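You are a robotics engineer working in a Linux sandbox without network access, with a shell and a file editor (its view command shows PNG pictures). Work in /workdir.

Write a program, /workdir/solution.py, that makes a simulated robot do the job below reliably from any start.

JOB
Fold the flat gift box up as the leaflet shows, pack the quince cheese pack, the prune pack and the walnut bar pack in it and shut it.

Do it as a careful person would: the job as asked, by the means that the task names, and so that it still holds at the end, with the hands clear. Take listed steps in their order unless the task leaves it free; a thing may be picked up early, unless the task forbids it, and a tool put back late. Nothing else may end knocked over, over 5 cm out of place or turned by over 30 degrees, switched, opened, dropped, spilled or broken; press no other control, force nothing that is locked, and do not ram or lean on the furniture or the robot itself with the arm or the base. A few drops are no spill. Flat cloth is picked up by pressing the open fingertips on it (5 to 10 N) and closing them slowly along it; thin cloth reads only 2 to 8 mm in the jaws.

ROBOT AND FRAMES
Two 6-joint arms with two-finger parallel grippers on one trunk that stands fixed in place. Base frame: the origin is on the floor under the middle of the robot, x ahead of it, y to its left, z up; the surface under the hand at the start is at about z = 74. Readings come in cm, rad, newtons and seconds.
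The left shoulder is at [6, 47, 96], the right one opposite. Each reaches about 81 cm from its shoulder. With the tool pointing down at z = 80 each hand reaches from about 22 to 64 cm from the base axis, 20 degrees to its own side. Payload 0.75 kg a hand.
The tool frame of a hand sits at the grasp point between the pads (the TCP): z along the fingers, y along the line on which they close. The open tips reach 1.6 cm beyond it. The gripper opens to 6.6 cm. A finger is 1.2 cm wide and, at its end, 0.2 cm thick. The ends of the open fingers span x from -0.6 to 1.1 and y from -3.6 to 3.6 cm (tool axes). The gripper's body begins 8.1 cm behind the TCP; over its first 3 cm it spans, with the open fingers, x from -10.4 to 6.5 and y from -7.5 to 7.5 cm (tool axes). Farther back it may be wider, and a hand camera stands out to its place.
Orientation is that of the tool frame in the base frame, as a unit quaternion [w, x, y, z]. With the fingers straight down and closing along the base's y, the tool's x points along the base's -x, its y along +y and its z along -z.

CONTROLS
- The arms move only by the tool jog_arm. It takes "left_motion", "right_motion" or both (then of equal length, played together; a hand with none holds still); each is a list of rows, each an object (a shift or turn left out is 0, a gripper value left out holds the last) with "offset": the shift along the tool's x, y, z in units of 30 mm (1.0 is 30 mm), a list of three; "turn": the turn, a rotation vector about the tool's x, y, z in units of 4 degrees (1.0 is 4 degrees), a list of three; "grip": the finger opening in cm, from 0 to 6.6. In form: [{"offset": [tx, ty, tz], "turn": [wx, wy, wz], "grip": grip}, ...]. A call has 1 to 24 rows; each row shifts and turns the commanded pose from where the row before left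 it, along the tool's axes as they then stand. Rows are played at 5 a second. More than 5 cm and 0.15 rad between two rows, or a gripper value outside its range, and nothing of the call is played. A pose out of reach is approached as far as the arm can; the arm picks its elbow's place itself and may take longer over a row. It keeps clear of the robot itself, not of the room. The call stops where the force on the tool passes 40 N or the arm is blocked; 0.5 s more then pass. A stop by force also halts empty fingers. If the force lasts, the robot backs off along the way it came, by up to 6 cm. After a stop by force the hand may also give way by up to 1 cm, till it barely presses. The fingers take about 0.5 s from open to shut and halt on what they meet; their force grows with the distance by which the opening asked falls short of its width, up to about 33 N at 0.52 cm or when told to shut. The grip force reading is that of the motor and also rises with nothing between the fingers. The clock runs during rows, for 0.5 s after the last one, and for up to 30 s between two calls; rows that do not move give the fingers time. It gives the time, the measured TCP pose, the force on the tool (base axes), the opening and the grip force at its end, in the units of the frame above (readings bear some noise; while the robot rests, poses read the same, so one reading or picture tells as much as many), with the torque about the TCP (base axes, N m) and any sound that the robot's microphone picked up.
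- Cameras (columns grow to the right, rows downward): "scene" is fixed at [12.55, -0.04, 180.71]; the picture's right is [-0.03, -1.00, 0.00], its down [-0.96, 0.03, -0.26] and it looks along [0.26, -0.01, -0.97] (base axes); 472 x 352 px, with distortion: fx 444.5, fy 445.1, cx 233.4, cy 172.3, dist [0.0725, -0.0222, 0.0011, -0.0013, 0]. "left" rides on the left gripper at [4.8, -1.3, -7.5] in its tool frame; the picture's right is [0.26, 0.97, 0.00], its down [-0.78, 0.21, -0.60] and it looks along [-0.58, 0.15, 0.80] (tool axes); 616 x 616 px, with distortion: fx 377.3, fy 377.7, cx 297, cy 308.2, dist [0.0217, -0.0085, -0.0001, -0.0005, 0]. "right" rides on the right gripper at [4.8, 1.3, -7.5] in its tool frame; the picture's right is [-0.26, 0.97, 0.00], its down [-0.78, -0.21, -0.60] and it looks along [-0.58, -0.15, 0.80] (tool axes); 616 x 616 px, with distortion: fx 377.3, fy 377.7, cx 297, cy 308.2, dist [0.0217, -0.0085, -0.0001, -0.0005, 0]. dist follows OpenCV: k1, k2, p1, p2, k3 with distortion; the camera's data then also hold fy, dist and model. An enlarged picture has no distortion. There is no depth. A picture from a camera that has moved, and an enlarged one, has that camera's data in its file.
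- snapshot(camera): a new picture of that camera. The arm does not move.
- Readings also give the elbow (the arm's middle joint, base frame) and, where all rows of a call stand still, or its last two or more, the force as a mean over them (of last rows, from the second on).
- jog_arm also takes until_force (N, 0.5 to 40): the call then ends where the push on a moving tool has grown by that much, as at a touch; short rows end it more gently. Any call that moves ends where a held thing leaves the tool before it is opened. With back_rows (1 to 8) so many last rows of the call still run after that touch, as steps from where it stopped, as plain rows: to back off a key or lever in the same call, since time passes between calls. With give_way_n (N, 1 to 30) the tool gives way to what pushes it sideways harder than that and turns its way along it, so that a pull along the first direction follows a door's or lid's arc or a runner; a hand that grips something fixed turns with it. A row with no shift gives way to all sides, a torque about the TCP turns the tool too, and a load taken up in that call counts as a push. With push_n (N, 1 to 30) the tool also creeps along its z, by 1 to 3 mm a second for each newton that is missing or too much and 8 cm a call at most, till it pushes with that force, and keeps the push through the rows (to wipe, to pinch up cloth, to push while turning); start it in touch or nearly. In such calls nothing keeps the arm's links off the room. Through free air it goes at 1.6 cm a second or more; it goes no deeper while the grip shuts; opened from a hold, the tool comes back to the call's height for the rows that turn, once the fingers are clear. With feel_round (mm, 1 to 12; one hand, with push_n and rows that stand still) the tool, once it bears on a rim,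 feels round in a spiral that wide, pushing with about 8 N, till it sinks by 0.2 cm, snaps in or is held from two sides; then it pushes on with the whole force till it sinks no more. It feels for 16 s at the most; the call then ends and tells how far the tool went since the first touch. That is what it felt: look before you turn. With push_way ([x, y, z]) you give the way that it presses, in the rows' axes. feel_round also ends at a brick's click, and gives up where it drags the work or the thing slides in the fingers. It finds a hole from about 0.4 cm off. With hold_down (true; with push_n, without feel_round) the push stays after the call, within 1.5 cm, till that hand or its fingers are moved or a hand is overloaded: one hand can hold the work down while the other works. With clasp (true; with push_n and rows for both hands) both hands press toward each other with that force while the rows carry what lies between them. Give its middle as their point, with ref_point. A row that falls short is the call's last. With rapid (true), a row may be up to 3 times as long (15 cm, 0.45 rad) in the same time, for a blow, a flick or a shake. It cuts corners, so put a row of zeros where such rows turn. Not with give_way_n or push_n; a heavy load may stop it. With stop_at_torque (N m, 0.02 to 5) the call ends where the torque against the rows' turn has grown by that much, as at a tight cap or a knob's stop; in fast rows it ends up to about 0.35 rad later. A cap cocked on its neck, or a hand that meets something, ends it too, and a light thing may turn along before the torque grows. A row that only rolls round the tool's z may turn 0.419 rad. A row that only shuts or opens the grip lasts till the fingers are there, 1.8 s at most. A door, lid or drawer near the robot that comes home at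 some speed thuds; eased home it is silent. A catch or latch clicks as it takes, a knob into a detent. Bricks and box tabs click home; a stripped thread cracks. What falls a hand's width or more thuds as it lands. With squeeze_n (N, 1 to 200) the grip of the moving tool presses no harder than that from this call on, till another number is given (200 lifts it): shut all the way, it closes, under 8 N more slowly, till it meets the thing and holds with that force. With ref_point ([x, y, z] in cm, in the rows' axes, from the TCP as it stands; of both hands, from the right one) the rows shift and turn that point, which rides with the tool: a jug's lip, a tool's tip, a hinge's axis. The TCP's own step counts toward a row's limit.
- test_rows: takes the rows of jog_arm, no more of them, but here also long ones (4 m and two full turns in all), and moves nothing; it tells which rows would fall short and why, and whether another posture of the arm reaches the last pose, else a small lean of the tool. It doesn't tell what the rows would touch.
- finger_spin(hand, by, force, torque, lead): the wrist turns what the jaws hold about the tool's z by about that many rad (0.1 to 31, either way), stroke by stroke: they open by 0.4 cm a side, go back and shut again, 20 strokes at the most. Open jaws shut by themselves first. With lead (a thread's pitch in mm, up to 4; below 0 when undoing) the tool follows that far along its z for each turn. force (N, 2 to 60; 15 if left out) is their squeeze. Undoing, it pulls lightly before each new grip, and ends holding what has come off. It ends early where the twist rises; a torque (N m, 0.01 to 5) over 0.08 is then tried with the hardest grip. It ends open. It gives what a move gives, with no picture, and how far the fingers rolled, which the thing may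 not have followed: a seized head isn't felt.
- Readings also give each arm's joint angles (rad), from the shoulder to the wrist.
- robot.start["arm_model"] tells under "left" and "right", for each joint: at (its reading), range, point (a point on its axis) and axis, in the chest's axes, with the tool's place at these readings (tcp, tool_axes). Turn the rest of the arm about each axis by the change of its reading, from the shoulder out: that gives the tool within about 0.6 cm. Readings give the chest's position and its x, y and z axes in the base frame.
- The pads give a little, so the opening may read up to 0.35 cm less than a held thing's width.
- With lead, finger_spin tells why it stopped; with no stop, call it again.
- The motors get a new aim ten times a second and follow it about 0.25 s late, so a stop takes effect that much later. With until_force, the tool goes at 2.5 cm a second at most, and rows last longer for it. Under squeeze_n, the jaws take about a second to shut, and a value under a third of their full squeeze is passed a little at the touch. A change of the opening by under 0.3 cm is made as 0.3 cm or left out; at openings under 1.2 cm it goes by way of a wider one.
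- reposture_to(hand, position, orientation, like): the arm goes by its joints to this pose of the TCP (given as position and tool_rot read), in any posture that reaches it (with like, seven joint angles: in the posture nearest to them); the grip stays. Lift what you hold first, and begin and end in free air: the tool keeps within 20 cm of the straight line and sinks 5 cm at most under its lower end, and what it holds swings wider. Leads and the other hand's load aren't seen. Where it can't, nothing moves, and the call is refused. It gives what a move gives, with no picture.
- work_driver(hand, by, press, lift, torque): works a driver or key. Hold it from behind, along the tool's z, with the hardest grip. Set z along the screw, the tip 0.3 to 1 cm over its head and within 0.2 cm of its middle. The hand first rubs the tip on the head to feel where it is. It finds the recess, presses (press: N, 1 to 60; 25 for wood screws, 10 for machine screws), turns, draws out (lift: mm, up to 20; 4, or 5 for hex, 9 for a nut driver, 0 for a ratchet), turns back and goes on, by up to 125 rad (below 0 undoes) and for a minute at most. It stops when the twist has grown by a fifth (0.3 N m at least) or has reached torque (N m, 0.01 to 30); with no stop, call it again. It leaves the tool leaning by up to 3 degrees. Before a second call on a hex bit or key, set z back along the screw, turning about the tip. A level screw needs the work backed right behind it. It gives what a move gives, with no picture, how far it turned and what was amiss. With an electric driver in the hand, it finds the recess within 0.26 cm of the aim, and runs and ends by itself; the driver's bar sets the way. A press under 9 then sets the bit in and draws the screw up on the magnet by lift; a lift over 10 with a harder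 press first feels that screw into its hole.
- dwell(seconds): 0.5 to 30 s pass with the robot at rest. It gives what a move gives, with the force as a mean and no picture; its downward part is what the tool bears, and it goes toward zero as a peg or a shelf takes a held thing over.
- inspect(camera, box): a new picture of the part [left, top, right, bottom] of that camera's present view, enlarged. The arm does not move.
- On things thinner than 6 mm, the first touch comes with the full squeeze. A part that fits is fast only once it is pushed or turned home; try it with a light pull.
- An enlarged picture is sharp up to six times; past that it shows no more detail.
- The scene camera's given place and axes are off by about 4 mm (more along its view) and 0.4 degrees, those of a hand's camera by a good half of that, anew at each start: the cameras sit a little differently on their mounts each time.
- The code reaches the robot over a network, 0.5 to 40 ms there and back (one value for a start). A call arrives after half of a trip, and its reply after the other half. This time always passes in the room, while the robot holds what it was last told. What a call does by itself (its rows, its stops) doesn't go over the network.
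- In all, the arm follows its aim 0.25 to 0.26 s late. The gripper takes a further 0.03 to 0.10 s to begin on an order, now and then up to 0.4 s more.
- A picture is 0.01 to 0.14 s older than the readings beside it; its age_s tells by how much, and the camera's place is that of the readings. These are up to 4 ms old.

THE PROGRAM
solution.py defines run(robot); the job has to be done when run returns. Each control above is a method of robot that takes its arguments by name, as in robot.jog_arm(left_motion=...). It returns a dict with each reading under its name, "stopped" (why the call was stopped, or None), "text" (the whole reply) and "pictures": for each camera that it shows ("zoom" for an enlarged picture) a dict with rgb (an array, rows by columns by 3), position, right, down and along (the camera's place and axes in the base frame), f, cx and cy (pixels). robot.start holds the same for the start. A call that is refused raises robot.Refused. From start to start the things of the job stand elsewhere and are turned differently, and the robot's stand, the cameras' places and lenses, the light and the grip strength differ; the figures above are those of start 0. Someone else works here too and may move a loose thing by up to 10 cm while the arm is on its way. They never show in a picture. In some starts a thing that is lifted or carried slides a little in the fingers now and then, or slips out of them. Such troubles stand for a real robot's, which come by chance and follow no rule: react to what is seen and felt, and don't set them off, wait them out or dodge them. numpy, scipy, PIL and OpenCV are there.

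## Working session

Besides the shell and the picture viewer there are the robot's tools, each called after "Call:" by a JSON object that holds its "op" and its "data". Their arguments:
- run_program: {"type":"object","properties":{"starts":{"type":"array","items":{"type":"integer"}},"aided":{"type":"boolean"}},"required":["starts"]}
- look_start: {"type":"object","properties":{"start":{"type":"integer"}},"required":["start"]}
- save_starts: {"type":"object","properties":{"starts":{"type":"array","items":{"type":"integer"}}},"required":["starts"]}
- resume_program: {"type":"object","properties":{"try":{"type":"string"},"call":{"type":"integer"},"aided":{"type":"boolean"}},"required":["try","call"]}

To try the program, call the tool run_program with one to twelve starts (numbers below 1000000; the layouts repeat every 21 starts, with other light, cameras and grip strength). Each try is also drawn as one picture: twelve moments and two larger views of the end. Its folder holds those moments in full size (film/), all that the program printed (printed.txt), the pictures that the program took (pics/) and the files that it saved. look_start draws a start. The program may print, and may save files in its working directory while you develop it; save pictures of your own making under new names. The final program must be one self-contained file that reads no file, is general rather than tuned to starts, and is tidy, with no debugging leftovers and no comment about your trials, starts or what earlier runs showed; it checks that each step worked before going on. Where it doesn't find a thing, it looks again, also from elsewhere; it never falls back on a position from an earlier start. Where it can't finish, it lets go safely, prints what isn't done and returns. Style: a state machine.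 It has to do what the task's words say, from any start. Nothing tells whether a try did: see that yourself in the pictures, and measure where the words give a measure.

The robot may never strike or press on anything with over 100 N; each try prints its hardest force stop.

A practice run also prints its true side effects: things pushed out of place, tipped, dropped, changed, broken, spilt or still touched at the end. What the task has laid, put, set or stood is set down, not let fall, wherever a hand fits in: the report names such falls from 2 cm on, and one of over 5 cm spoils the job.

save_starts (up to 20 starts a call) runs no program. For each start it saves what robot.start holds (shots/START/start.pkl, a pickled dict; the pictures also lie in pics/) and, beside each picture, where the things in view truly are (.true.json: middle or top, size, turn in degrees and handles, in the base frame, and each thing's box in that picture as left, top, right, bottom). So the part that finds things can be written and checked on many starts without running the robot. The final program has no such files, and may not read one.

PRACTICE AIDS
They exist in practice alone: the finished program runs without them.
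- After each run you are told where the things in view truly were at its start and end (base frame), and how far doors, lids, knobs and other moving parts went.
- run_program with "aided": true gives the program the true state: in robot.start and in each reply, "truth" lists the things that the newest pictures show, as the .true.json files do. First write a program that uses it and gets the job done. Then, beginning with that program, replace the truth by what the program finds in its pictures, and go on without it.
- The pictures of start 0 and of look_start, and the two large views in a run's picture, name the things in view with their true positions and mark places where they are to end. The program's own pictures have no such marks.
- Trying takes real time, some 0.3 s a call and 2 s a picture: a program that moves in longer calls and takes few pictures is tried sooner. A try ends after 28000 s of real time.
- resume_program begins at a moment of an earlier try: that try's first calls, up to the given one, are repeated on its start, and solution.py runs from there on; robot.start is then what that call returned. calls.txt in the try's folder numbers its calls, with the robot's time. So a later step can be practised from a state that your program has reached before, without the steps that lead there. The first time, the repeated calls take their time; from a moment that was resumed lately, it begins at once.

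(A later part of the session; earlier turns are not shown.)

```bash
cd /workdir/dev; cat plan.py arms.py dbg.py
```

```text
HANDS = ('left', 'right')
OTHER = {'left': 'right', 'right': 'left'}
TABLE, TIP = 74.0, 1.6
UP = np.array([0.0, 0.0, 1.0])
PLATE_EDGE, PLATE_Z = 17.3, (84.0, 88.0)
HAND_BALLS = np.array([[0, -5.4, -9, 2.9], [0, -1.8, -9, 2.9], [0, 1.8, -9, 2.9], [0, 5.4, -9, 2.9], [5, 0, -8.3, 2.0],
                       [-8.3, 0, -11.3, 2.9], [-4, 0, -11.5, 2.2], [0, 0, -13, 3.0], [0, 0, -17, 3.3], [0, 0, -20, 3.7]])
FINGER_BALLS = np.array([[0, 0.25, 0.9, 0.6], [0, 0.55, -0.8, 1.15], [0, 1.0, -3.0, 1.8], [0, 1.5, -5.6, 2.4]])
FINGERS = 2 * len(FINGER_BALLS)


class Aim:
    """A pose of the TCP, the opening, the force that the point `at` (tool axes) is to exert there, and the folds by then."""
    folds = {}

    def __init__(self, p, R, grip=None, force=(0, 0, 0), at=(0, 0, TIP)):
        self.p, self.R, self.grip = np.array(p, float), R, grip
        self.force, self.at = np.array(force, float), np.array(at, float)

    def moved(self, shift, grip=None, force=(0, 0, 0)):
        return Aim(self.p + shift, self.R, self.grip if grip is None else grip, force, self.at)


def finger_edges(grip, sides=(1, -1)):
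    """Points along the long edges of the tapering fingers, in tool axes."""
    u = np.arange(0, 6.5, 0.1)
    return np.vstack([np.column_stack([a * (0.6 + 0.3 * u), s * (grip / 2 + t * (0.2 + 0.4 * u)), TIP - u])
                      for s in sides for a in (1, -1) for t in (0, 1)])


def arm_balls(h, q, grip):
    """Balls (x, y, z, radius) that cover the fingers, the hand and the forearm, in this order."""
    p, R, _, pts = fk(h, q, True)
    finger = FINGER_BALLS + [0, grip / 2, 0, 0]
    local = np.vstack([finger, finger * [1, -1, 1, 1], HAND_BALLS])
    along = np.linspace(0.15, 1, 7)[:, None]
    centres = np.vstack([p + local[:, :3] @ R.T, pts[3] + along * (pts[2] - pts[3])])
    return np.column_stack([centres, np.r_[local[:, 3], 4.2, 4.2, [3.6] * 5]])


def gap(a, b):
    return np.min(np.linalg.norm(a[:, None, :3] - b[None, :, :3], axis=2) - a[:, None, 3] - b[None, :, 3])


def slab_gap(balls, low, high):
    return np.min(np.linalg.norm(np.maximum(np.maximum(low - balls[:, :3], balls[:, :3] - high), 0), axis=1) - balls[:, 3])


def box_gap(balls, box):
    """How far the balls stay from the panels, each taken as the rectangle round it."""
    Rs, ts = box.frames()
    local = np.einsum('pbi,pij->pbj', balls[None, :, :3] - ts[:, None], Rs)
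    out = np.maximum(np.maximum(PANEL_LOW[:, None] - local, local - PANEL_HIGH[:, None]), 0)
    return np.min(np.linalg.norm(out, axis=2) - balls[:, 3])


PANEL_LOW = np.array([[*np.min(p[3], 0), -CARD / 2] for p in PANELS.values()])
PANEL_HIGH = np.array([[*np.max(p[3], 0), CARD / 2] for p in PANELS.values()])


class Room:
    """What stands round the work: the robot's own plate, the table and the leaflet."""

    def __init__(self):
        self.near_edge = PLATE_EDGE
        self.foot = None
        self.least_y = 2.0

    def leaflet_gap(self, balls):
        if self.foot is None:
            return 99.0
        a, b = self.foot
        along = unit(b - a)
        back = np.array([along[1], -along[0]])
        s, d = (balls[:, :2] - a) @ along, (balls[:, :2] - a) @ back
        z = balls[:, 2] - TABLE
        front = z * math.sin(0.33) - d * math.cos(0.33)
        beside = np.maximum(-s, s - np.linalg.norm(b - a))
        return np.min(np.maximum(np.maximum(front, beside), z - 27) - balls[:, 3])

    def box_gap(self, corners):
        points = np.column_stack([corners, np.zeros(len(corners))])
        return min(self.leaflet_gap(points), slab_gap(points, np.array([-99, -99, PLATE_Z[0]]), np.array([PLATE_EDGE, 99, PLATE_Z[1]])))

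    def places(self, wish):
        """Places (x, y, yaw) for the box, those nearest to the wish first."""
        grid = [(x, y, yaw) for x in np.arange(30, 46, 1.0) for y in np.arange(self.least_y, 13, 2.0) for yaw in range(-15, 16, 5)]
        grid.sort(key=lambda p: math.hypot(p[0] - wish[0], (p[1] - wish[1]) / 1.5, p[2] / 4))
        return [(x, y, math.radians(yaw)) for x, y, yaw in grid]

    def gap(self, balls):
        plate = slab_gap(balls, np.array([-99, -99, PLATE_Z[0]]), np.array([PLATE_EDGE, 99, PLATE_Z[1]]))
        table = np.min(balls[FINGERS:, 2] - balls[FINGERS:, 3]) - TABLE
        return min(plate + 0.7, table, self.leaflet_gap(balls) - 0.3)


def ease(h, q):
    """How far a posture is from the ends of the arm's reach and of its joints, weighed like centimetres."""
    stretch = math.sqrt(UPPER ** 2 + FORE ** 2 + 2 * UPPER * FORE * math.cos(q[2] - UPPER_BEND))
    return min(59.6 - stretch, 12 * np.min(q - LIMITS[:, 0] - 0.08), 12 * np.min(LIMITS[:, 1] - q - 0.08), 10 * (q[4] - 0.25))


def swept(h, aims, room, box=None, start=None):
    """The least room that a hand has at these aims, and the balls that it fills there."""
    q, least, balls = start, 99.0, []
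    for a in aims:
        q = ik(h, a.p, a.R, q)
        if q is None:
            return -99.0, None
        balls.append(arm_balls(h, q, 6.6 if a.grip is None else a.grip))
        least = min(least, ease(h, q), room.gap(balls[-1]))
        if box is not None and a.folds is not None:
            least = min(least, box_gap(balls[-1][FINGERS:], box.bent(a.folds)) + 1.2)
    return least, np.vstack(balls)
STIFF = np.array([80.0, 165.0, 130.0, 22.0, 35.0, 18.0])
SLACK = np.array([0.006, 0.012, 0.006, 0.006, 0.003, 0.007])
SAG = np.array([0, 0.042, 0.031, 0.03, 0.06, 0])
DOWN = tool([0, 0, -1], [0, 1, 0])
SIDE = {'left': 1, 'right': -1}


class Setback(Exception):
    """A step did not go as planned."""


class Arms:
    """Moves the soft arms to true poses: allows for their sag, friction and reading errors, and for wanted forces."""

    def __init__(self, robot):
        self.robot, self.last = robot, robot.start
        self.est, self.room, self.clicks = Estimate(), Room(), 0
        self.sent, self.aim, self.q, self.carrying = {}, {}, {}, False
        self.slack = {h: np.zeros(6) for h in HANDS}
        self.bias = {h: np.zeros(6) for h in HANDS}
        for h in HANDS:
            self.adopt(h)

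    def call(self, control, **args):
        reply = getattr(self.robot, control)(**args)
        if 'left_position' in reply:
            self.last = reply
        self.clicks += str(reply.get('heard')).count('click')
        return reply

    def read(self, h):
        return np.array(self.last[h + '_position'], float), qmat(self.last[h + '_tool_rot'])

    def read_joints(self, h):
        q = np.delete(np.array(self.last[h + '_joint angles'], float), 2)
        exact = ik(h, *self.read(h), q)
        return q if exact is None else exact

    def opening(self, h):
        return self.last[h + '_gripper_width']

    def posture(self, h):
        return self.read_joints(h) + self.est.x[OFFSET[h]]

    def pose(self, h):
        return fk(h, self.posture(h))

    def balls(self, h):
        return arm_balls(h, self.posture(h), self.opening(h))

    def miss(self, h):
        (p, R), a = self.pose(h), self.aim[h]
        return p - a.p + (R - a.R) @ a.at

    def adopt(self, h):
        self.sent[h], self.q[h], self.aim[h] = self.read(h), self.posture(h), Aim(*self.pose(h))
        self.slack[h][:] = 0

    def reposture(self, h, p, R):
        self.call('reposture_to', hand=h, position=[float(v) for v in p], orientation=matq(R))
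        self.adopt(h)
        self.sent[h] = (np.array(p, float), R)

    def command(self, h, a):
        """The pose to be sent so that the hand comes to the aim."""
        q = ik(h, a.p, a.R, self.q[h])
        if q is None or (q < LIMITS[:, 0]).any() or (q > LIMITS[:, 1]).any():
            raise Setback('a pose is out of reach')
        self.bias[h] *= math.exp(-np.abs(q - self.q[h]).max() / 0.6)
        self.slack[h] = np.clip(self.slack[h] + 3 * (q - self.q[h]), -SLACK, SLACK)
        self.q[h] = q
        _, _, axes, pts = fk(h, q, True)
        torque = np.cross(axes, a.p + a.R @ a.at - pts) @ a.force / 100
        sag = SAG * (np.cross(axes, a.p - a.R[:, 2] * 10 - pts) @ [0, 0, -0.01])
        return fk(h, q - self.est.x[OFFSET[h]] + self.slack[h] + self.bias[h] - sag + torque / STIFF)

    def play(self, aims, **options):
        """Sends both hands through their lists of aims, a row or more for each; card may slip on the way."""
        rows, sent, origin = {h: [] for h in aims}, dict(self.sent), []
        for i in range(max(len(v) for v in aims.values())):
            steps = {}
            for h, seq in aims.items():
                a = seq[min(i, len(seq) - 1)]
                (p, R), (p2, R2) = sent[h], self.command(h, a)
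                steps[h], sent[h] = (R, p2 - p, logR(R.T @ R2), a.grip), (p2, R2)
            n = max(math.ceil(max(np.linalg.norm(d) / 4.5, np.linalg.norm(w) / 0.14, 1)) for _, d, w, _ in steps.values())
            origin += [i] * n
            for h, (R, d, w, grip) in steps.items():
                for j in range(n):
                    row = {'offset': ((R @ rotv(w * j / n)).T @ d / n / 3).tolist(), 'turn': (np.degrees(w) / n / 4).tolist()}
                    rows[h].append(row if grip is None else dict(row, grip=float(grip)))
        self.sent = sent
        self.aim.update({h: seq[-1] for h, seq in aims.items()})
        for k in range(0, len(origin), 24):
            reply = self.call('jog_arm', **{h + '_motion': v[k:k + 24] for h, v in rows.items()}, **options)
            why = reply['stopped'] or ('a row fell short' if 'out of reach' in reply['text'] else None)
            if why is None:
                continue
            aims = {h: aims.get(h, [self.aim[h]]) for h in HANDS}
            for h in HANDS:
                self.adopt(h)
            if 'left the tool' not in why or self.carrying:
                raise Setback(why)
            row = re.search(r'row (\d+)', why)
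            i = origin[min(k + (int(row[1]) - 1 if row else 23), len(origin) - 1)]
            return self.play({h: seq[min(i, len(seq) - 1):] for h, seq in aims.items()}, **options)

    @staticmethod
    def between(a, way, step=2.5, turn=5.5):
        """Aims in short steps from a through the way, each leg straight for its point `at`."""
        out = []
        for b in way:
            w, start, end = logR(a.R.T @ b.R), a.p + a.R @ b.at, b.p + b.R @ b.at
            n = math.ceil(max(1, np.linalg.norm(end - start) / step, math.degrees(np.linalg.norm(w)) / turn,
                              np.linalg.norm(b.force - a.force) / 6) - 1e-6)
            for t in np.arange(1, n + 1) / n:
                R = a.R @ rotv(w * t)
                grip = b.grip if None in (a.grip, b.grip) else a.grip + (b.grip - a.grip) * t
                out.append(Aim(start + (end - start) * t - R @ b.at, R, grip, a.force + (b.force - a.force) * t, b.at))
            a = b
        return out

    def go(self, ways, step=2.5, turn=5.5, **options):
        self.play({h: self.between(self.aim[h], way, step, turn) for h, way in ways.items()}, **options)

    def settle(self, h, tolerance=0.15):
        """Corrects what the hand still misses of its aim, in free air."""
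        for _ in range(2):
            if np.linalg.norm(self.miss(h)) < tolerance:
                return
            d = self.q[h] - self.posture(h)
            self.bias[h] += 0.6 * d
            self.slack[h] = np.clip(self.slack[h] + d * (np.abs(d) > 0.0015), -SLACK, SLACK)
            self.play({h: [self.aim[h]]})

    def dwell(self, seconds):
        self.call('dwell', seconds=seconds)

    def home(self, h):
        return Aim([33, 36 * SIDE[h], 102], DOWN, 6.6)

    def route(self, h, stops, grip):
        """Aims along straight lines in joint space through these postures."""
        out, a = [], self.q[h]
        for b in stops:
            n = int(np.max(np.abs(b - a) / [0.055, 0.055, 0.07, 0.12, 0.12, 0.135])) + 1
            out += [Aim(*fk(h, a + (b - a) * (i + 1) / n), grip) for i in range(n)]
            a = b
        return out

    def raised(self, h, a, height):
        """The posture of an aim lifted to this height, drawn toward the shoulder as far as reach demands."""
        q = ik(h, a.p, a.R)
        inward = unit((MIRROR[h] @ SHOULDER - a.p) * [1, 1, 0])
        for d in range(0, 20, 2):
            up = ik(h, a.p + UP * max(0, height - a.p[2]) + inward * d, a.R, q)
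            if up is not None and ease(h, up) > 0.5:
                return up
        return q

    def travel(self, h, goal):
        """Takes a hand through free air to an aim, by the shortest of several ways that has room."""
        end = ik(h, goal.p, goal.R)
        if end is None:
            raise Setback('a pose is out of reach')
        here, home = Aim(*fk(h, self.q[h])), ik(h, self.home(h).p, DOWN)
        ways = [[end]]
        for height in (86, 92, 100):
            a, b = self.raised(h, here, height), self.raised(h, goal, height)
            ways += [[a, end], [b, end], [a, b, end], [a, np.r_[home[:5], a[5]], np.r_[home[:5], b[5]], b, end]]
        other, box, best = self.balls(OTHER[h]), self.est.box(), None
        grip = self.opening(h) if goal.grip is None else goal.grip
        for stops in ways:
            aims = self.route(h, stops, goal.grip)
            rooms, q = [], self.q[h]
            for a in [here] + aims:
                q = ik(h, a.p, a.R, q)
                balls = arm_balls(h, q, grip)
                rooms.append(min(2.0, self.room.gap(balls), gap(balls, other), box_gap(balls, box), balls[:FINGERS, 2].min() - TABLE - 3))
            k = np.arange(len(rooms))
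            wanted = np.minimum(2.0, np.minimum(rooms[0] + 0.3 * k, rooms[-1] + 0.3 * k[::-1]))
            cost = len(aims) + 100 * max(0, np.max(wanted - rooms) - 0.3)
            if best is None or cost < best[0]:
                best = cost, aims
            if cost == len(aims):
                break
        self.play({h: best[1][:-1] + [goal]})
import pickle, base64
class Dbg(Job):
    def __init__(self, robot):
        self.truth = {}; self.n = 0; self.lines = []
        if 'RESUME' in globals():
            self.robot = robot
            d = pickle.loads(base64.b64decode(RESUME[1]))
            class R: start = d['last']
            Job.__init__(self, R); self.robot = robot
            self.est.__dict__.update(d.pop('est')); self.room.__dict__.update(d.pop('room'))
            for h, a in d.pop('aim').items(): self.aim[h].__dict__.update(a)
            w = d.pop('whole'); self.whole = View(dict(w, rgb=np.zeros(w['shape'], np.uint8)), 'scene'); self.holding = {h: Aim(**{k: v for k, v in a.items() if k != 'folds'}) for h, a in d.pop('holding').items()}
            for n, k in d.pop('packs', {}).items(): self.packs[n] = Pack(n, 0, 0, 0, 0); self.packs[n].__dict__.update(k)
            self.__dict__.update(d); self.resumed = RESUME[0]
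        else:
            Job.__init__(self, robot); self.resumed = None
        self.note(robot.start, 'start', {})
    def note(self, r, control, args):
        with open('trace.pkl', 'ab') as f: pickle.dump((self.n, dict(self.sent), {k: v for k, v in r.items() if k != 'pictures'}, {h: (a.p, a.R, a.force) for h, a in self.aim.items()}, control, self.est.x.copy()), f)
        for x in r.get('truth') or []: self.truth[x['name'].replace('flat gift box ', '')] = dict(x, seen=self.n)
        odd = [l for l in r['text'].split('\n') if l and l.split(':')[0] not in r and 'times; it has' not in l]
        if odd: log('  ODD', self.n, odd)
        if r.get('stopped'): log('  STOP', self.n, r['stopped'][:150])
        for key in r:
            if 'sound' in key or 'heard' in key: log('  SOUND', self.n, r[key])
        if control in ('snapshot', 'inspect'):
            cam = args['camera']; pic = r['pictures'][cam if control == 'snapshot' else 'zoom']
            with open(f'pic{self.n}.pkl', 'wb') as f: pickle.dump(dict(pic, rgb=cv2.imencode('.png', pic['rgb'])[1], cam=cam + ('' if control == 'snapshot' else '_zoom'), est=dict(self.est.__dict__)), f)
    def call(self, control, **args):
        r = Job.call(self, control, **args); self.n += 1; self.note(r, control, args); return r
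    def save(self, name):
        d = {k: v for k, v in self.__dict__.items() if k not in ('robot', 'last', 'est', 'aim', 'room', 'resumed', 'whole', 'holding', 'packs')}
        d['packs'] = {n: k.__dict__ for n, k in self.packs.items()}
        d['whole'] = dict(self.whole.pic, rgb=None, shape=self.whole.pic['rgb'].shape); d['holding'] = {h: a.__dict__ for h, a in self.holding.items()}
        d.update(est=self.est.__dict__, room=self.room.__dict__, aim={h: a.__dict__ for h, a in self.aim.items()}, last={k: v for k, v in self.last.items() if k != 'pictures'})
        with open(f'ck_{name}.pkl', 'wb') as f: pickle.dump(d, f)
        log('CK', name, self.n, 't=%d' % self.last['clock'])
    def true_angles(self): return {SHORT[k]: v['now'] for k, v in self.truth.items() if 'now' in v}
    def fine(self, names=('front', 'top', 'inner')):
        T = self.true_angles(); return '/'.join(str(T.get(n)) for n in names)
    def angs(self, every=False):
        now = {SHORT[k] + ('' if v['seen'] == self.n else '?'): round(v['now']) for k, v in sorted(self.truth.items()) if 'now' in v}
        old = getattr(self, 'shown', {}); self.shown = {k.strip('?'): v for k, v in now.items()}
        return ' '.join(f'{k}={v}' for k, v in now.items() if (every and v) or old.get(k.strip('?'), 0) != v)
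    def boxs(self):
        v = self.truth.get('flat gift box')
        if v is None: return ''
        s = f"box={v['centre'][0]},{v['centre'][1]},{v['yaw']:.0f}" + (f" tilt {v['tilt']}" if v['tilt'] else '') + ('' if v['seen'] == self.n else '?')
        old = getattr(self, 'shownbox', ''); self.shownbox = s
        return '' if s == old else s
    def show(self, tag='', hs=''):
        s = f'[{self.n}] {tag}'; B = self.est.box()
        for h in ([hs] if hs in HANDS else HANDS if hs else []):
            p, R = self.pose(h); a = self.aim[h]
            s += f' {h[0]}:{f1((p+R@a.at-B.p+[0,0,.15])@B.R,1)} e={f1(self.miss(h)@B.R,1)} F={[round(v) for v in self.last[h+"_force"]]} g={self.opening(h)}'
        log(s.replace(', ', ','), self.angs(), self.boxs())
    def seen(self, tag, share, good):
        E = self.est; T = self.true_angles(); v = self.truth.get('flat gift box')
        bad = {n: f'{a:.0f}/{T[n]:.0f}' for n, a in E.box().ang.items() if n in T and abs(a - T[n]) > 3}
        d = f1(np.r_[E.x[:2] - v['centre'][:2], math.degrees(E.x[2]) - v['yaw']]) if v else f1(np.r_[E.x[:2], math.degrees(E.x[2])])
        log(f'[{self.n}] look {tag} {share:.2f} {good:.0f} d={d}'.replace(', ', ','), ('WRONG ' + str(bad).replace("'", '')) if bad else '', self.angs() if T else {n: round(a) for n, a in E.box().ang.items() if abs(a) > 2}, self.boxs())
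        if CHEAT:
            for n in bad: E.expect(2, **{n: T[n]})
    def seen_pack(self, name, view, pack, share):
        t = [v for k, v in self.truth.items() if k.startswith(name)]
        if pack is None: return log(f'[{self.n}] pack {name} {view.cam[0]} NONE')
        d = np.r_[pack.p[:2], math.degrees(pack.yaw)]
        if t: d -= [*t[0]['centre'][:2], t[0]['yaw']]; d[2] = (d[2] + 90) % 180 - 90
        B = self.est.box(); v = self.truth.get('flat gift box'); more = ''
        if t and v and pack.p[2] > TABLE: more = f"true in box {f1((np.array(t[0]['centre']) - v['centre']) @ Rz(math.radians(v['yaw'])))} {(t[0]['yaw'] - v['yaw']) % 180:.0f} tilt {t[0]['tilt']}"
        log(f'[{self.n}] pack {name} {view.cam[0]} {share:.2f} d={f1(d)} {"SIDE" if pack.size[2] > 3 else ""} {more}'.replace(', ', ','))
CHEAT = False
```

```bash
cd /workdir/dev; sed -n 1,400p job.py
```

```text
X, Y = np.array([1.0, 0, 0]), np.array([0, 1.0, 0])


def leaning(toward, angle):
    """The direction of fingers whose hand leans toward a level direction."""
    c, s = polar(angle)
    return -c * UP - s * unit(toward)


class Job(Arms):
    def __init__(self, robot):
        super().__init__(robot)
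        self.holding, self.packs, self.held = {}, {}, None

    # ---- seeing

    def view(self, cam, region=None):
        if region is None:
            pic = self.call('snapshot', camera=cam)['pictures'][cam]
        else:
            pic = self.call('inspect', camera=cam, box=[int(v) for v in region])['pictures']['zoom']
        view = View(pic, cam) if cam == 'scene' else View(pic, cam, self.read_joints(cam), self.read(cam))
        view.screens = np.vstack([self.balls(h)[:FINGERS] if h == cam else self.silhouette(h) for h in HANDS]
                                 + [pack.balls() for pack in self.packs.values()]) + [0, 0, 0, 0.2]
        return self.est.admit(view)

    def silhouette(self, h):
        pts = fk(h, self.posture(h), True)[3]
        return np.vstack([self.balls(h)] + [[*(pts[1] + t * (pts[2] - pts[1])), 4.5] for t in np.linspace(0, 1, 7)])

    def overhead(self, points):
        """An enlarged scene picture of these points."""
        whole = self.est.admit(self.whole)
        u = whole.project(np.array(points, float))
        size = np.array([whole.w, whole.h])
        half = size * np.clip(np.max((np.ptp(u, axis=0) + 24) / size), 0.17, 1) / 2
        middle = np.clip((u.min(0) + u.max(0)) / 2, half, size - half)
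        return self.view('scene', np.r_[middle - half, middle + half])

    def look(self, views, **seek):
        """Updates the estimate from these views; the folds in seek are sought between two angles."""
        views = [self.view(w) if isinstance(w, str) else w for w in views]
        best = None
        for slack, reaches in ((0.08, (20, 12, 8, 5, 4, 3)), (0.7, (60, 40, 25, 15, 8, 5, 3))):
            est = copy.deepcopy(self.est)
            est.loosen(slack, 2 * slack)
            x = est.fit(views, reaches, skip=[k for name in seek for k in BELOW[name]])[0] if seek else est.x
            for name, (low, high) in seek.items():
                angle, _ = est.scan(views, x, name, low, high)
                est.expect(4, **{name: angle})
                x[est.index(name)] = angle
            est.x, est.C, share, good = est.fit(views, (8, 5, 4, 3) if seek else reaches, x)
            if best is None or good > 1.2 * best[1] + 5:
                best = share, good, est
            if share > 0.6:
                break
        share, good, est = best
        if share > 0.25:
            self.est = est
        self.seen('+'.join(w.cam[0] for w in views) + ('*' if slack > .5 else ''), share, good)
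        return share

    def angle(self, name):
        return self.est.x[self.est.index(name)]

    # ---- aims in the box's frame

    def place(self, point, z, y, grip, at=(0, 0, TIP), force=(0, 0, 0)):
        """The aim that puts the tool's point `at` on a point of the box's frame, whose heights count from the table."""
        box = self.est.box()
        R = box.R @ tool(z, y)
        return Aim(box.p - UP * CARD / 2 + box.R @ np.array(point, float) - R @ np.array(at, float), R, grip, box.R @ np.array(force, float), at)

    def against(self, name, angles, point, z, y, grip, finger=0, depth=1.2, push=0.0, clear=0.0):
        """The aim at which a finger (0: both) touches a panel's outer face, reaching past a point of its edge."""
        Rp, tp = panel_frames(dict(self.est.box().ang, **angles))[name]
        R, at = tool(z, y), np.array([0, finger * grip / 2, TIP])
        tip = Rp @ [*point, 0] + tp + depth * R[:, 2]
        pts = (tip + (finger_edges(grip, (finger,) if finger else (1, -1)) - at) @ R.T - tp) @ Rp
        over = pts[inside(PANELS[name][3], pts[:, 0], pts[:, 1]), 2]
        tip = tip - Rp[:, 2] * ((over.max() if len(over) else 0) + CARD / 2 + clear)
        return self.place(tip + UP * CARD / 2, z, y, grip, at, Rp[:, 2] * push)

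    def toward_shoulder(self, h, point):
        box = self.est.box()
        return unit(((MIRROR[h] @ SHOULDER - box.p) @ box.R - np.array([point[0], point[1], 0])) * [1, 1, 0])

    def presses(self, h, spots, grip=5.0):
        """Aims for pressing on the base with both fingertips, the handier ones first."""
        for lean in (25, 35, 15, 45):
            for swing in (0, 30, -30, 60, -60):
                for spot in spots:
                    toward = rot(UP, swing) @ self.toward_shoulder(h, spot)
                    yield self.place([*spot, CARD + 0.6 * polar(lean)[1]], leaning(toward, lean), np.cross(UP, toward) * -1, grip)

    def choose(self, h, options, way, spots=None, enough=1.0, least=-9.0):
        """The room of the first option whose way has enough, the option, and a press for the other hand at one of the spots."""
        best, box = (least, None, None), self.est.box()
        for option in options:
            room, balls = swept(h, way(*option), self.room, box)
            if room <= best[0]:
                continue
            for left, press in [(room, None)] if spots is None else self.beside(OTHER[h], spots(*option), balls, box):
                if min(room, left) > best[0]:
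                    best = min(room, left), option, press
                if best[0] >= min(room, enough):
                    break
            if best[0] >= enough:
                break
        return best

    def beside(self, g, spots, balls, box):
        for press in self.presses(g, spots):
            own, filled = swept(g, [press, press.moved(UP * 6)], self.room, box)
            if filled is not None:
                shanks = np.delete(filled[:FINGERS], [0, FINGERS // 2], 0)
                yield min(own, gap(balls, filled) + 0.2, box_gap(shanks, box) + 1.2), press

    def corners(self):
        Rs, ts = self.est.box().frames()
        return np.array([t + R @ [*c, 0] for R, t, panel in zip(Rs, ts, PANELS.values()) for c in panel[3]])

    def stands_well(self):
        """Whether the box is clear of the leaflet and the robot, with its base on the table."""
        corners = self.corners()
        return self.room.box_gap(corners) > 1.5 and corners[:4, 0].min() > self.room.near_edge - 1

    def arrange(self, wish, h, options, way, spots=None, fit=lambda: True):
        """Chooses an option and a press; where the hands have no room, first slides the box to a place near the wish."""
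        for attempt in range(4):
            room, option, press = self.choose(h, options, way, spots)
            log('   choose', h, round(room, 1), option, '' if press is None else f1(np.r_[(press.p + press.R[:, 2] * TIP - self.est.box().p) @ self.est.box().R, press.R[:, 2] @ self.est.box().R]))
            if room >= 0.6 - 0.4 * attempt and fit():
                return option, press
            here, best = self.est.x[PLACE].copy(), (-0.5, None)
            for place in self.room.places(wish):
                self.est.x[PLACE] = place
                if self.stands_well() and fit():
                    room = self.choose(h, options, way, spots, 1.5, best[0] + 0.1)
                    if room[1] is not None:
                        best = room[0], place
                    if best[0] >= 1.5:
                        break
            self.est.x[PLACE] = here
            log('   place', best)
            if best[1] is None:
                break
            self.drag(*best[1])
        raise Setback('no room for the hands')

    def hold(self, h, press, force=11):
        self.travel(h, press.moved(UP * 6))
        self.look([h])
        self.go({h: [press.moved(UP * 1.0), press.moved(0, force=-3 * UP), press.moved(0, force=-force * UP)]}, step=2)
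        self.holding[h] = self.aim[h]

    def let_go(self, h):
        if self.holding.pop(h, None) is None:
            return
        a = self.aim[h]
        if a.grip == 0:
            self.go({h: [a.moved(0, 4.0)] * 2 + [self.backed(a.moved(0, 4.0), 6.5)]}, step=2)
        else:
            self.go({h: [a.moved(0), a.moved(UP * 6)]}, step=2)

    def withdraw(self):
        """Takes both hands out of the scene camera's view, the working one first."""
        for h in sorted(HANDS, key=lambda h: h in self.holding):
            self.let_go(h)
            if np.linalg.norm(self.aim[h].p - self.home(h).p) > 1:
                self.travel(h, self.home(h))

    def survey(self, **seek):
        self.withdraw()
        zoom, before = self.overhead(self.corners()), (self.est.x.copy(), self.est.C.copy())
        if self.look([zoom], **seek) < 0.4:
            self.est.x, self.est.C = before
            self.find(range(-30, 31, 2))
            self.look([self.overhead(self.corners())], **seek)

    def find(self, turns):
        self.whole = self.view('scene')
        place, score = find_box(self.whole, self.est.box(), turns)
        log('   find', f1(place, 2), round(float(score), 2))
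        if score < 0.25:
            raise Setback('the box is not in sight')
        self.est.x[PLACE] = place
        self.est.loosen(1, 2)

    def braced(self, h, force):
        """The holding aim of the other hand, set against a push of this one."""
        a = self.holding[OTHER[h]]
        return a.moved(0, force=a.force - 0.75 * force * [1, 1, 0])

    # ---- folding

    def edge_aim(self, edge, lean, flip, tilt, angle, push=0.0, lift=0.0, out=0.0, high=0.0):
        """The outer fingertip on a flat panel's edge as it swings up, pushing toward its crease."""
        crease, outward, length, along = edge
        c, s = polar(angle)
        radial, tangent = c * outward + s * UP, c * UP - s * outward
        z = -UP - outward * tand(tilt) - along * tand(lean)
        point = crease + (length + out) * radial + UP * (0.05 + 0.6 * polar(abs(lean))[1] * 0.5 + high)
        return self.place(point, z, flip * outward, 6.6, (0, flip * 3.3, TIP), lift * tangent - push * radial)

    def prise_way(self, edge, lean, flip, top, tilt=5):
        def aim(*args, **kw):
            return self.edge_aim(edge, lean, flip, tilt, *args, **kw)
        return [aim(0, out=0.8, high=6), aim(0, out=1.0), aim(top), aim(top - 10, out=1.5)]

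    def engage(self, h, edge, lean, flip, tilt, push):
        """Sets a fingertip on the table and pushes it against a flat panel's edge."""
        def aim(*args, **kw):
            return self.edge_aim(edge, lean, flip, tilt, 0, *args, **kw)
        self.travel(h, aim(out=0.9, high=6))
        self.look([h])
        self.go({h: [aim(out=0.9, high=1.5)]})
        self.est.loosen(0.1, 0.3)
        self.look([h])
        self.go({h: [aim(out=0.7, high=0.5), aim(lift=-3, out=0.7)]})
        self.show('down', h)
        for part in (0.55, 1):
            a = aim(push * part, -3)
            self.go({h: [a], OTHER[h]: [self.braced(h, a.force)]})
        self.show('in', h)

    def prise(self, h, edge, lean, flip, top, tilt=5, push=8.5, lift=3.5):
        """Lifts a flat panel by the friction of a fingertip that pushes on its edge."""
        def aim(*args, **kw):
            return self.edge_aim(edge, lean, flip, tilt, *args, **kw)
        g = OTHER[h]
        self.engage(h, edge, lean, flip, tilt, push)
        angles = top * np.linspace(0, 1, 24) ** 1.5
        way = [aim(a, push, lift * min(1, a * edge[2] / 110)) for a in angles]
        self.play({h: way, g: [self.braced(h, a.force) for a in way]})
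        self.show('up', h)
        self.go({h: [aim(top, out=0.3), aim(top - 10, out=1.5)], g: [self.holding[g]]})
        self.est.loosen(0.4, 1.5)

    def side_push(self, name, place, lean, flip, angle, **kw):
        s = 1 if name == 'far' else -1
        depth = min(1.2 + max(0, angle - 90) / 65, 5.07 * polar(min(angle, 90))[1] - 0.3)
        return self.against(name, {name: angle}, (s * 13.72, place), -UP - s * X * tand(10) - Y * tand(lean), flip * s * X, 3.6, flip, max(depth, 0.3), **kw)

    def fold_side(self, name, top=150, h='left'):
        s = 1 if name == 'far' else -1
        def edge(place):
            return np.array([s * 8.65, place, 0]), s * X, 5.07, Y
        def way(place, lean, flip):
            return self.prise_way(edge(place), lean, flip, 55) + [self.side_push(name, place, lean, flip, a) for a in (25, 90, top)]
        options = [(place, lean, flip) for lean in (4, 10, 0, -6) for place in (0, 3, -3, 6, -6) for flip in (-s, s)]
        (place, lean, flip), press = self.arrange((35 if s > 0 else 40, 4), h, options, way, lambda place, *_: [(-s * d, place + e) for e in (0, -2) for d in (2, 4)])
        self.hold(OTHER[h], press, 13)
        if self.angle(name) < 12:
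            self.prise(h, edge(place), lean, flip, 55)
            self.look([h], **{name: (0, 45)})
        a = self.angle(name)
        if a < 12:
            raise Setback('the side did not come up')
        def push(angle, **kw):
            return self.side_push(name, place, lean, flip, angle, **kw)
        self.go({h: [push(a).moved(self.est.box().R @ X * s * 1.0), push(a)] + [push(b, push=min(2.5, (b - a) / 10)) for b in np.linspace(a, 134, 20)]})
        force = 6.0
        for _ in range(4):
            self.go({h: [push(top, push=force)]}, step=0.5)
            self.show('over', h)
            short = self.miss(h)[2]
            if short < 0.1 or force > 16:
                break
            force += min(4, 1 + 5 * short)
        self.dwell(10)
        self.show('held', h)
        self.go({h: [push(b) for b in np.linspace(top, 80, 10)] + [push(80).moved(UP * 5)]})
        self.est.loosen(0.3, 1)
        self.est.expect(8, **{name: 88, name + '_fe': -15, name + '_be': -15})
        self.survey(**{name: (15, 105)})

    def pinch(self, name, angles, point, inward, flip, grip):
        """The aim whose fingertips lie on both faces of a panel at this point of the blank, pointing along `inward`."""
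        Rp, tp = panel_frames(dict(self.est.box().ang, **angles))[name]
        aim = self.place(Rp @ [*point, 0][:3] + tp + UP * CARD / 2, Rp @ [*inward, 0], flip * Rp[:, 2], grip)
        aim.folds = angles
        return aim

    @staticmethod
    def backed(a, distance):
        return a.moved(-a.R[:, 2] * distance)

    def shut(self, h, a):
        self.play({h: [a.moved(0, 0.0)] * 3})
        if not 0.03 < self.opening(h) < 0.6:
            log('  NOT HELD', self.opening(h))

    def fold_ear(self, name, top=142):
        side, h = PANELS[name][0], 'right' if name.endswith('fe') else 'left'
        s, e = (1 if side == 'far' else -1), SIDE[h]
        def aim(flip, angle, grip=0.0, lean=88):
            return self.pinch(name, {name: angle, side: lean}, (s * 11.6, e * 12.4), (-s, 0), flip, grip)
        def astride(flip):
            upright, leant = aim(flip, a, 3.0), aim(flip, a, 3.0, self.angle(side))
            return upright.moved(leant.p - upright.p)
        def way(flip):
            return [astride(flip)] + [aim(flip, b) for b in np.linspace(a, top, 6)]
        a = self.angle(name)
        (flip,), press = self.arrange((34 if s > 0 else 38, 4), h, [(1,), (-1,)], way, lambda _: [(0, -e * 3), (0, -e * 5), (-s * 2.5, -e * 4)])
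        self.hold(OTHER[h], press, 9)
        self.travel(h, self.backed(astride(flip), 4))
        self.look([h])
        self.go({h: [astride(flip)]}, step=1.5)
        self.shut(h, self.aim[h])
        self.show('shut', h)
        self.go({h: [aim(flip, b) for b in np.linspace(a, top, 22)]}, turn=7)
        self.show('ear', h)
        self.dwell(8)
        self.go({h: [aim(flip, b) for b in np.linspace(top, 84, 9)]}, turn=7)
        self.go({h: [aim(flip, 84, 2.0), aim(flip, 84, 2.0), self.backed(aim(flip, 84, 2.0), 4)]})
        self.est.loosen(0.3, 1)
        self.est.expect(3, **{side: 87, name: 83})
        self.survey()

    def raise_front(self, h='right'):
        edge = np.array([0, -14.93, 0]), -Y, 4.79, X
        def held(flip, front, grip=0.0):
            return self.pinch('inner', {'front': front, 'top': 0, 'inner': 55 * (1 - front / 92)}, (0, -17.9), (0, 1), flip, grip)
        def way(flip):
            return self.prise_way(edge, 0, flip, 58, 25) + [held(-flip, a) for a in (0, 45, 92)]
        (flip,), press = self.arrange((35, 4), h, [(1,), (-1,)], way, lambda _: [(0, 3), (0, 5), (0, 1)])
        self.hold(OTHER[h], press, 13)
        self.prise(h, edge, 0, flip, 58, 25, push=7.5)
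        self.est.expect(3, front=0, top=0)
        self.look([h], inner=(0, 50))
        shut = held(-flip, 0)
        under = shut.moved(-shut.R[:, 1] * flip * 1.35, 3.0)
        low = self.place([0, -20.0, 0.7], shut.R[:, 2] @ self.est.box().R, shut.R[:, 1] @ self.est.box().R, 3.0, (0, flip * 1.5, TIP))
        self.go({h: [low.moved(self.est.box().R @ [0, -1.0, 1.0]), low, under]}, step=1)
        self.show('under', h)
        self.play({h: [shut.moved(-shut.R[:, 1] * flip * (g / 2 - 0.15), g) for g in (2.2, 1.3)]})
        self.shut(h, shut)
        self.show('shut', h)
        self.go({h: [held(-flip, a) for a in np.linspace(0, 92, 20)]})
        self.show('front up', h)
        self.view('left')
        self.dwell(5)
        self.go({h: [held(-flip, a) for a in np.linspace(92, 60, 5)] + [held(-flip, 60, 3.0)] * 2 + [self.backed(held(-flip, 60, 3.0), 4)]})
        self.est.loosen(0.3, 1)
        self.est.expect(8, front=50, top=0, inner=5)
        self.survey(front=(0, 90))

    def crease_top(self, h='right'):
        """Bends the crease at the front wall's top, with the pads over the narrow strip beyond it."""
        def held(flip, front, top, grip=0.0):
            return self.pinch('top', {'front': front, 'top': top}, (0, -14.36), (0, 1), flip, grip)
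        def astride(flip):
            return held(flip, self.angle('front'), self.angle('top') + self.angle('inner') / 2, 3.5)
        def way(flip):
            return [self.backed(astride(flip), 7), astride(flip), held(flip, 35, 50), held(flip, 20, 100)]
        (flip,), press = self.arrange((35, 4), h, [(1,), (-1,)], way, lambda _: [(0, 3), (0, 5), (0, 1)])
        self.hold(OTHER[h], press, 12)
        self.travel(h, self.backed(astride(flip), 7))
        self.look([h])
        self.go({h: [self.backed(astride(flip), 3)]})
        self.look([h])
        self.go({h: [astride(flip)]}, step=1)
        self.settle(h)
        a = self.angle('front')
        self.shut(h, astride(flip))
        self.show('shut', h)
        self.go({h: [held(flip, np.interp(b, [0, 100], [a, 20]), b) for b in np.linspace(10, 50, 8)]})
        self.show('top', h)
        self.go({h: [held(flip, np.interp(b, [0, 100], [a, 20]), b) for b in np.linspace(50, 100, 8)]})
        self.show('top', h)
        self.view('left')
        self.dwell(5)
        loose = held(flip, 40, 65, 3.5)
        self.go({h: [held(flip, 40, 65), loose, loose, self.backed(loose, 7)]})
        self.est.loosen(0.3, 1)
        self.est.expect(5, front=42, top=54, inner=24)
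        self.look([h])

    def roll_front(self, h='right'):
        def on(flip, front, top, inner, tilt, grip, push=0.0, clear=0.0):
            Rp, tp = panel_frames({'front': front, 'top': top, 'inner': inner})['inner']
            point = Rp @ [0, -18.4, -0.3 - clear] + tp + UP * CARD / 2
            return self.place(point, -UP + Y * tand(tilt), flip * Y, grip, (0, flip * grip / 2, TIP), push * Rp[:, 2])
        def start(flip, clear):
            return on(flip, *[self.angle(n) for n in ('front', 'top', 'inner')], 20, 5.0, clear=clear)
        def squeeze(flip, grip, height=0.6):
            return self.place([0, grip / 2 - 9.31, height], -UP, flip * Y, grip)
        def rolling(flip):
            return [on(flip, 72, 65, 30, 20, 4.8, 1.5), on(flip, 90, 75, 35, 20, 4.4, 3), on(flip, 90, 88, 55, 3, 3.2, 4)]
        def way(flip):
            return [start(flip, 1.5)] + rolling(flip) + [squeeze(flip, 1.0)]
        (flip,), press = self.arrange((35, 4), h, [(1,), (-1,)], way, lambda _: [(0, 3), (0, 5), (0, 1)])
        if OTHER[h] not in self.holding:
            self.hold(OTHER[h], press, 12)
        self.travel(h, start(flip, 1.5).moved(UP * 2))
        self.go({h: [start(flip, 1.5), start(flip, 0)]})
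        self.go({h: rolling(flip)}, step=0.6, turn=3)
        self.show('bend', h)
        self.go({h: [squeeze(flip, 3.4, 1.5), squeeze(flip, 3.4)]}, step=0.6)
```

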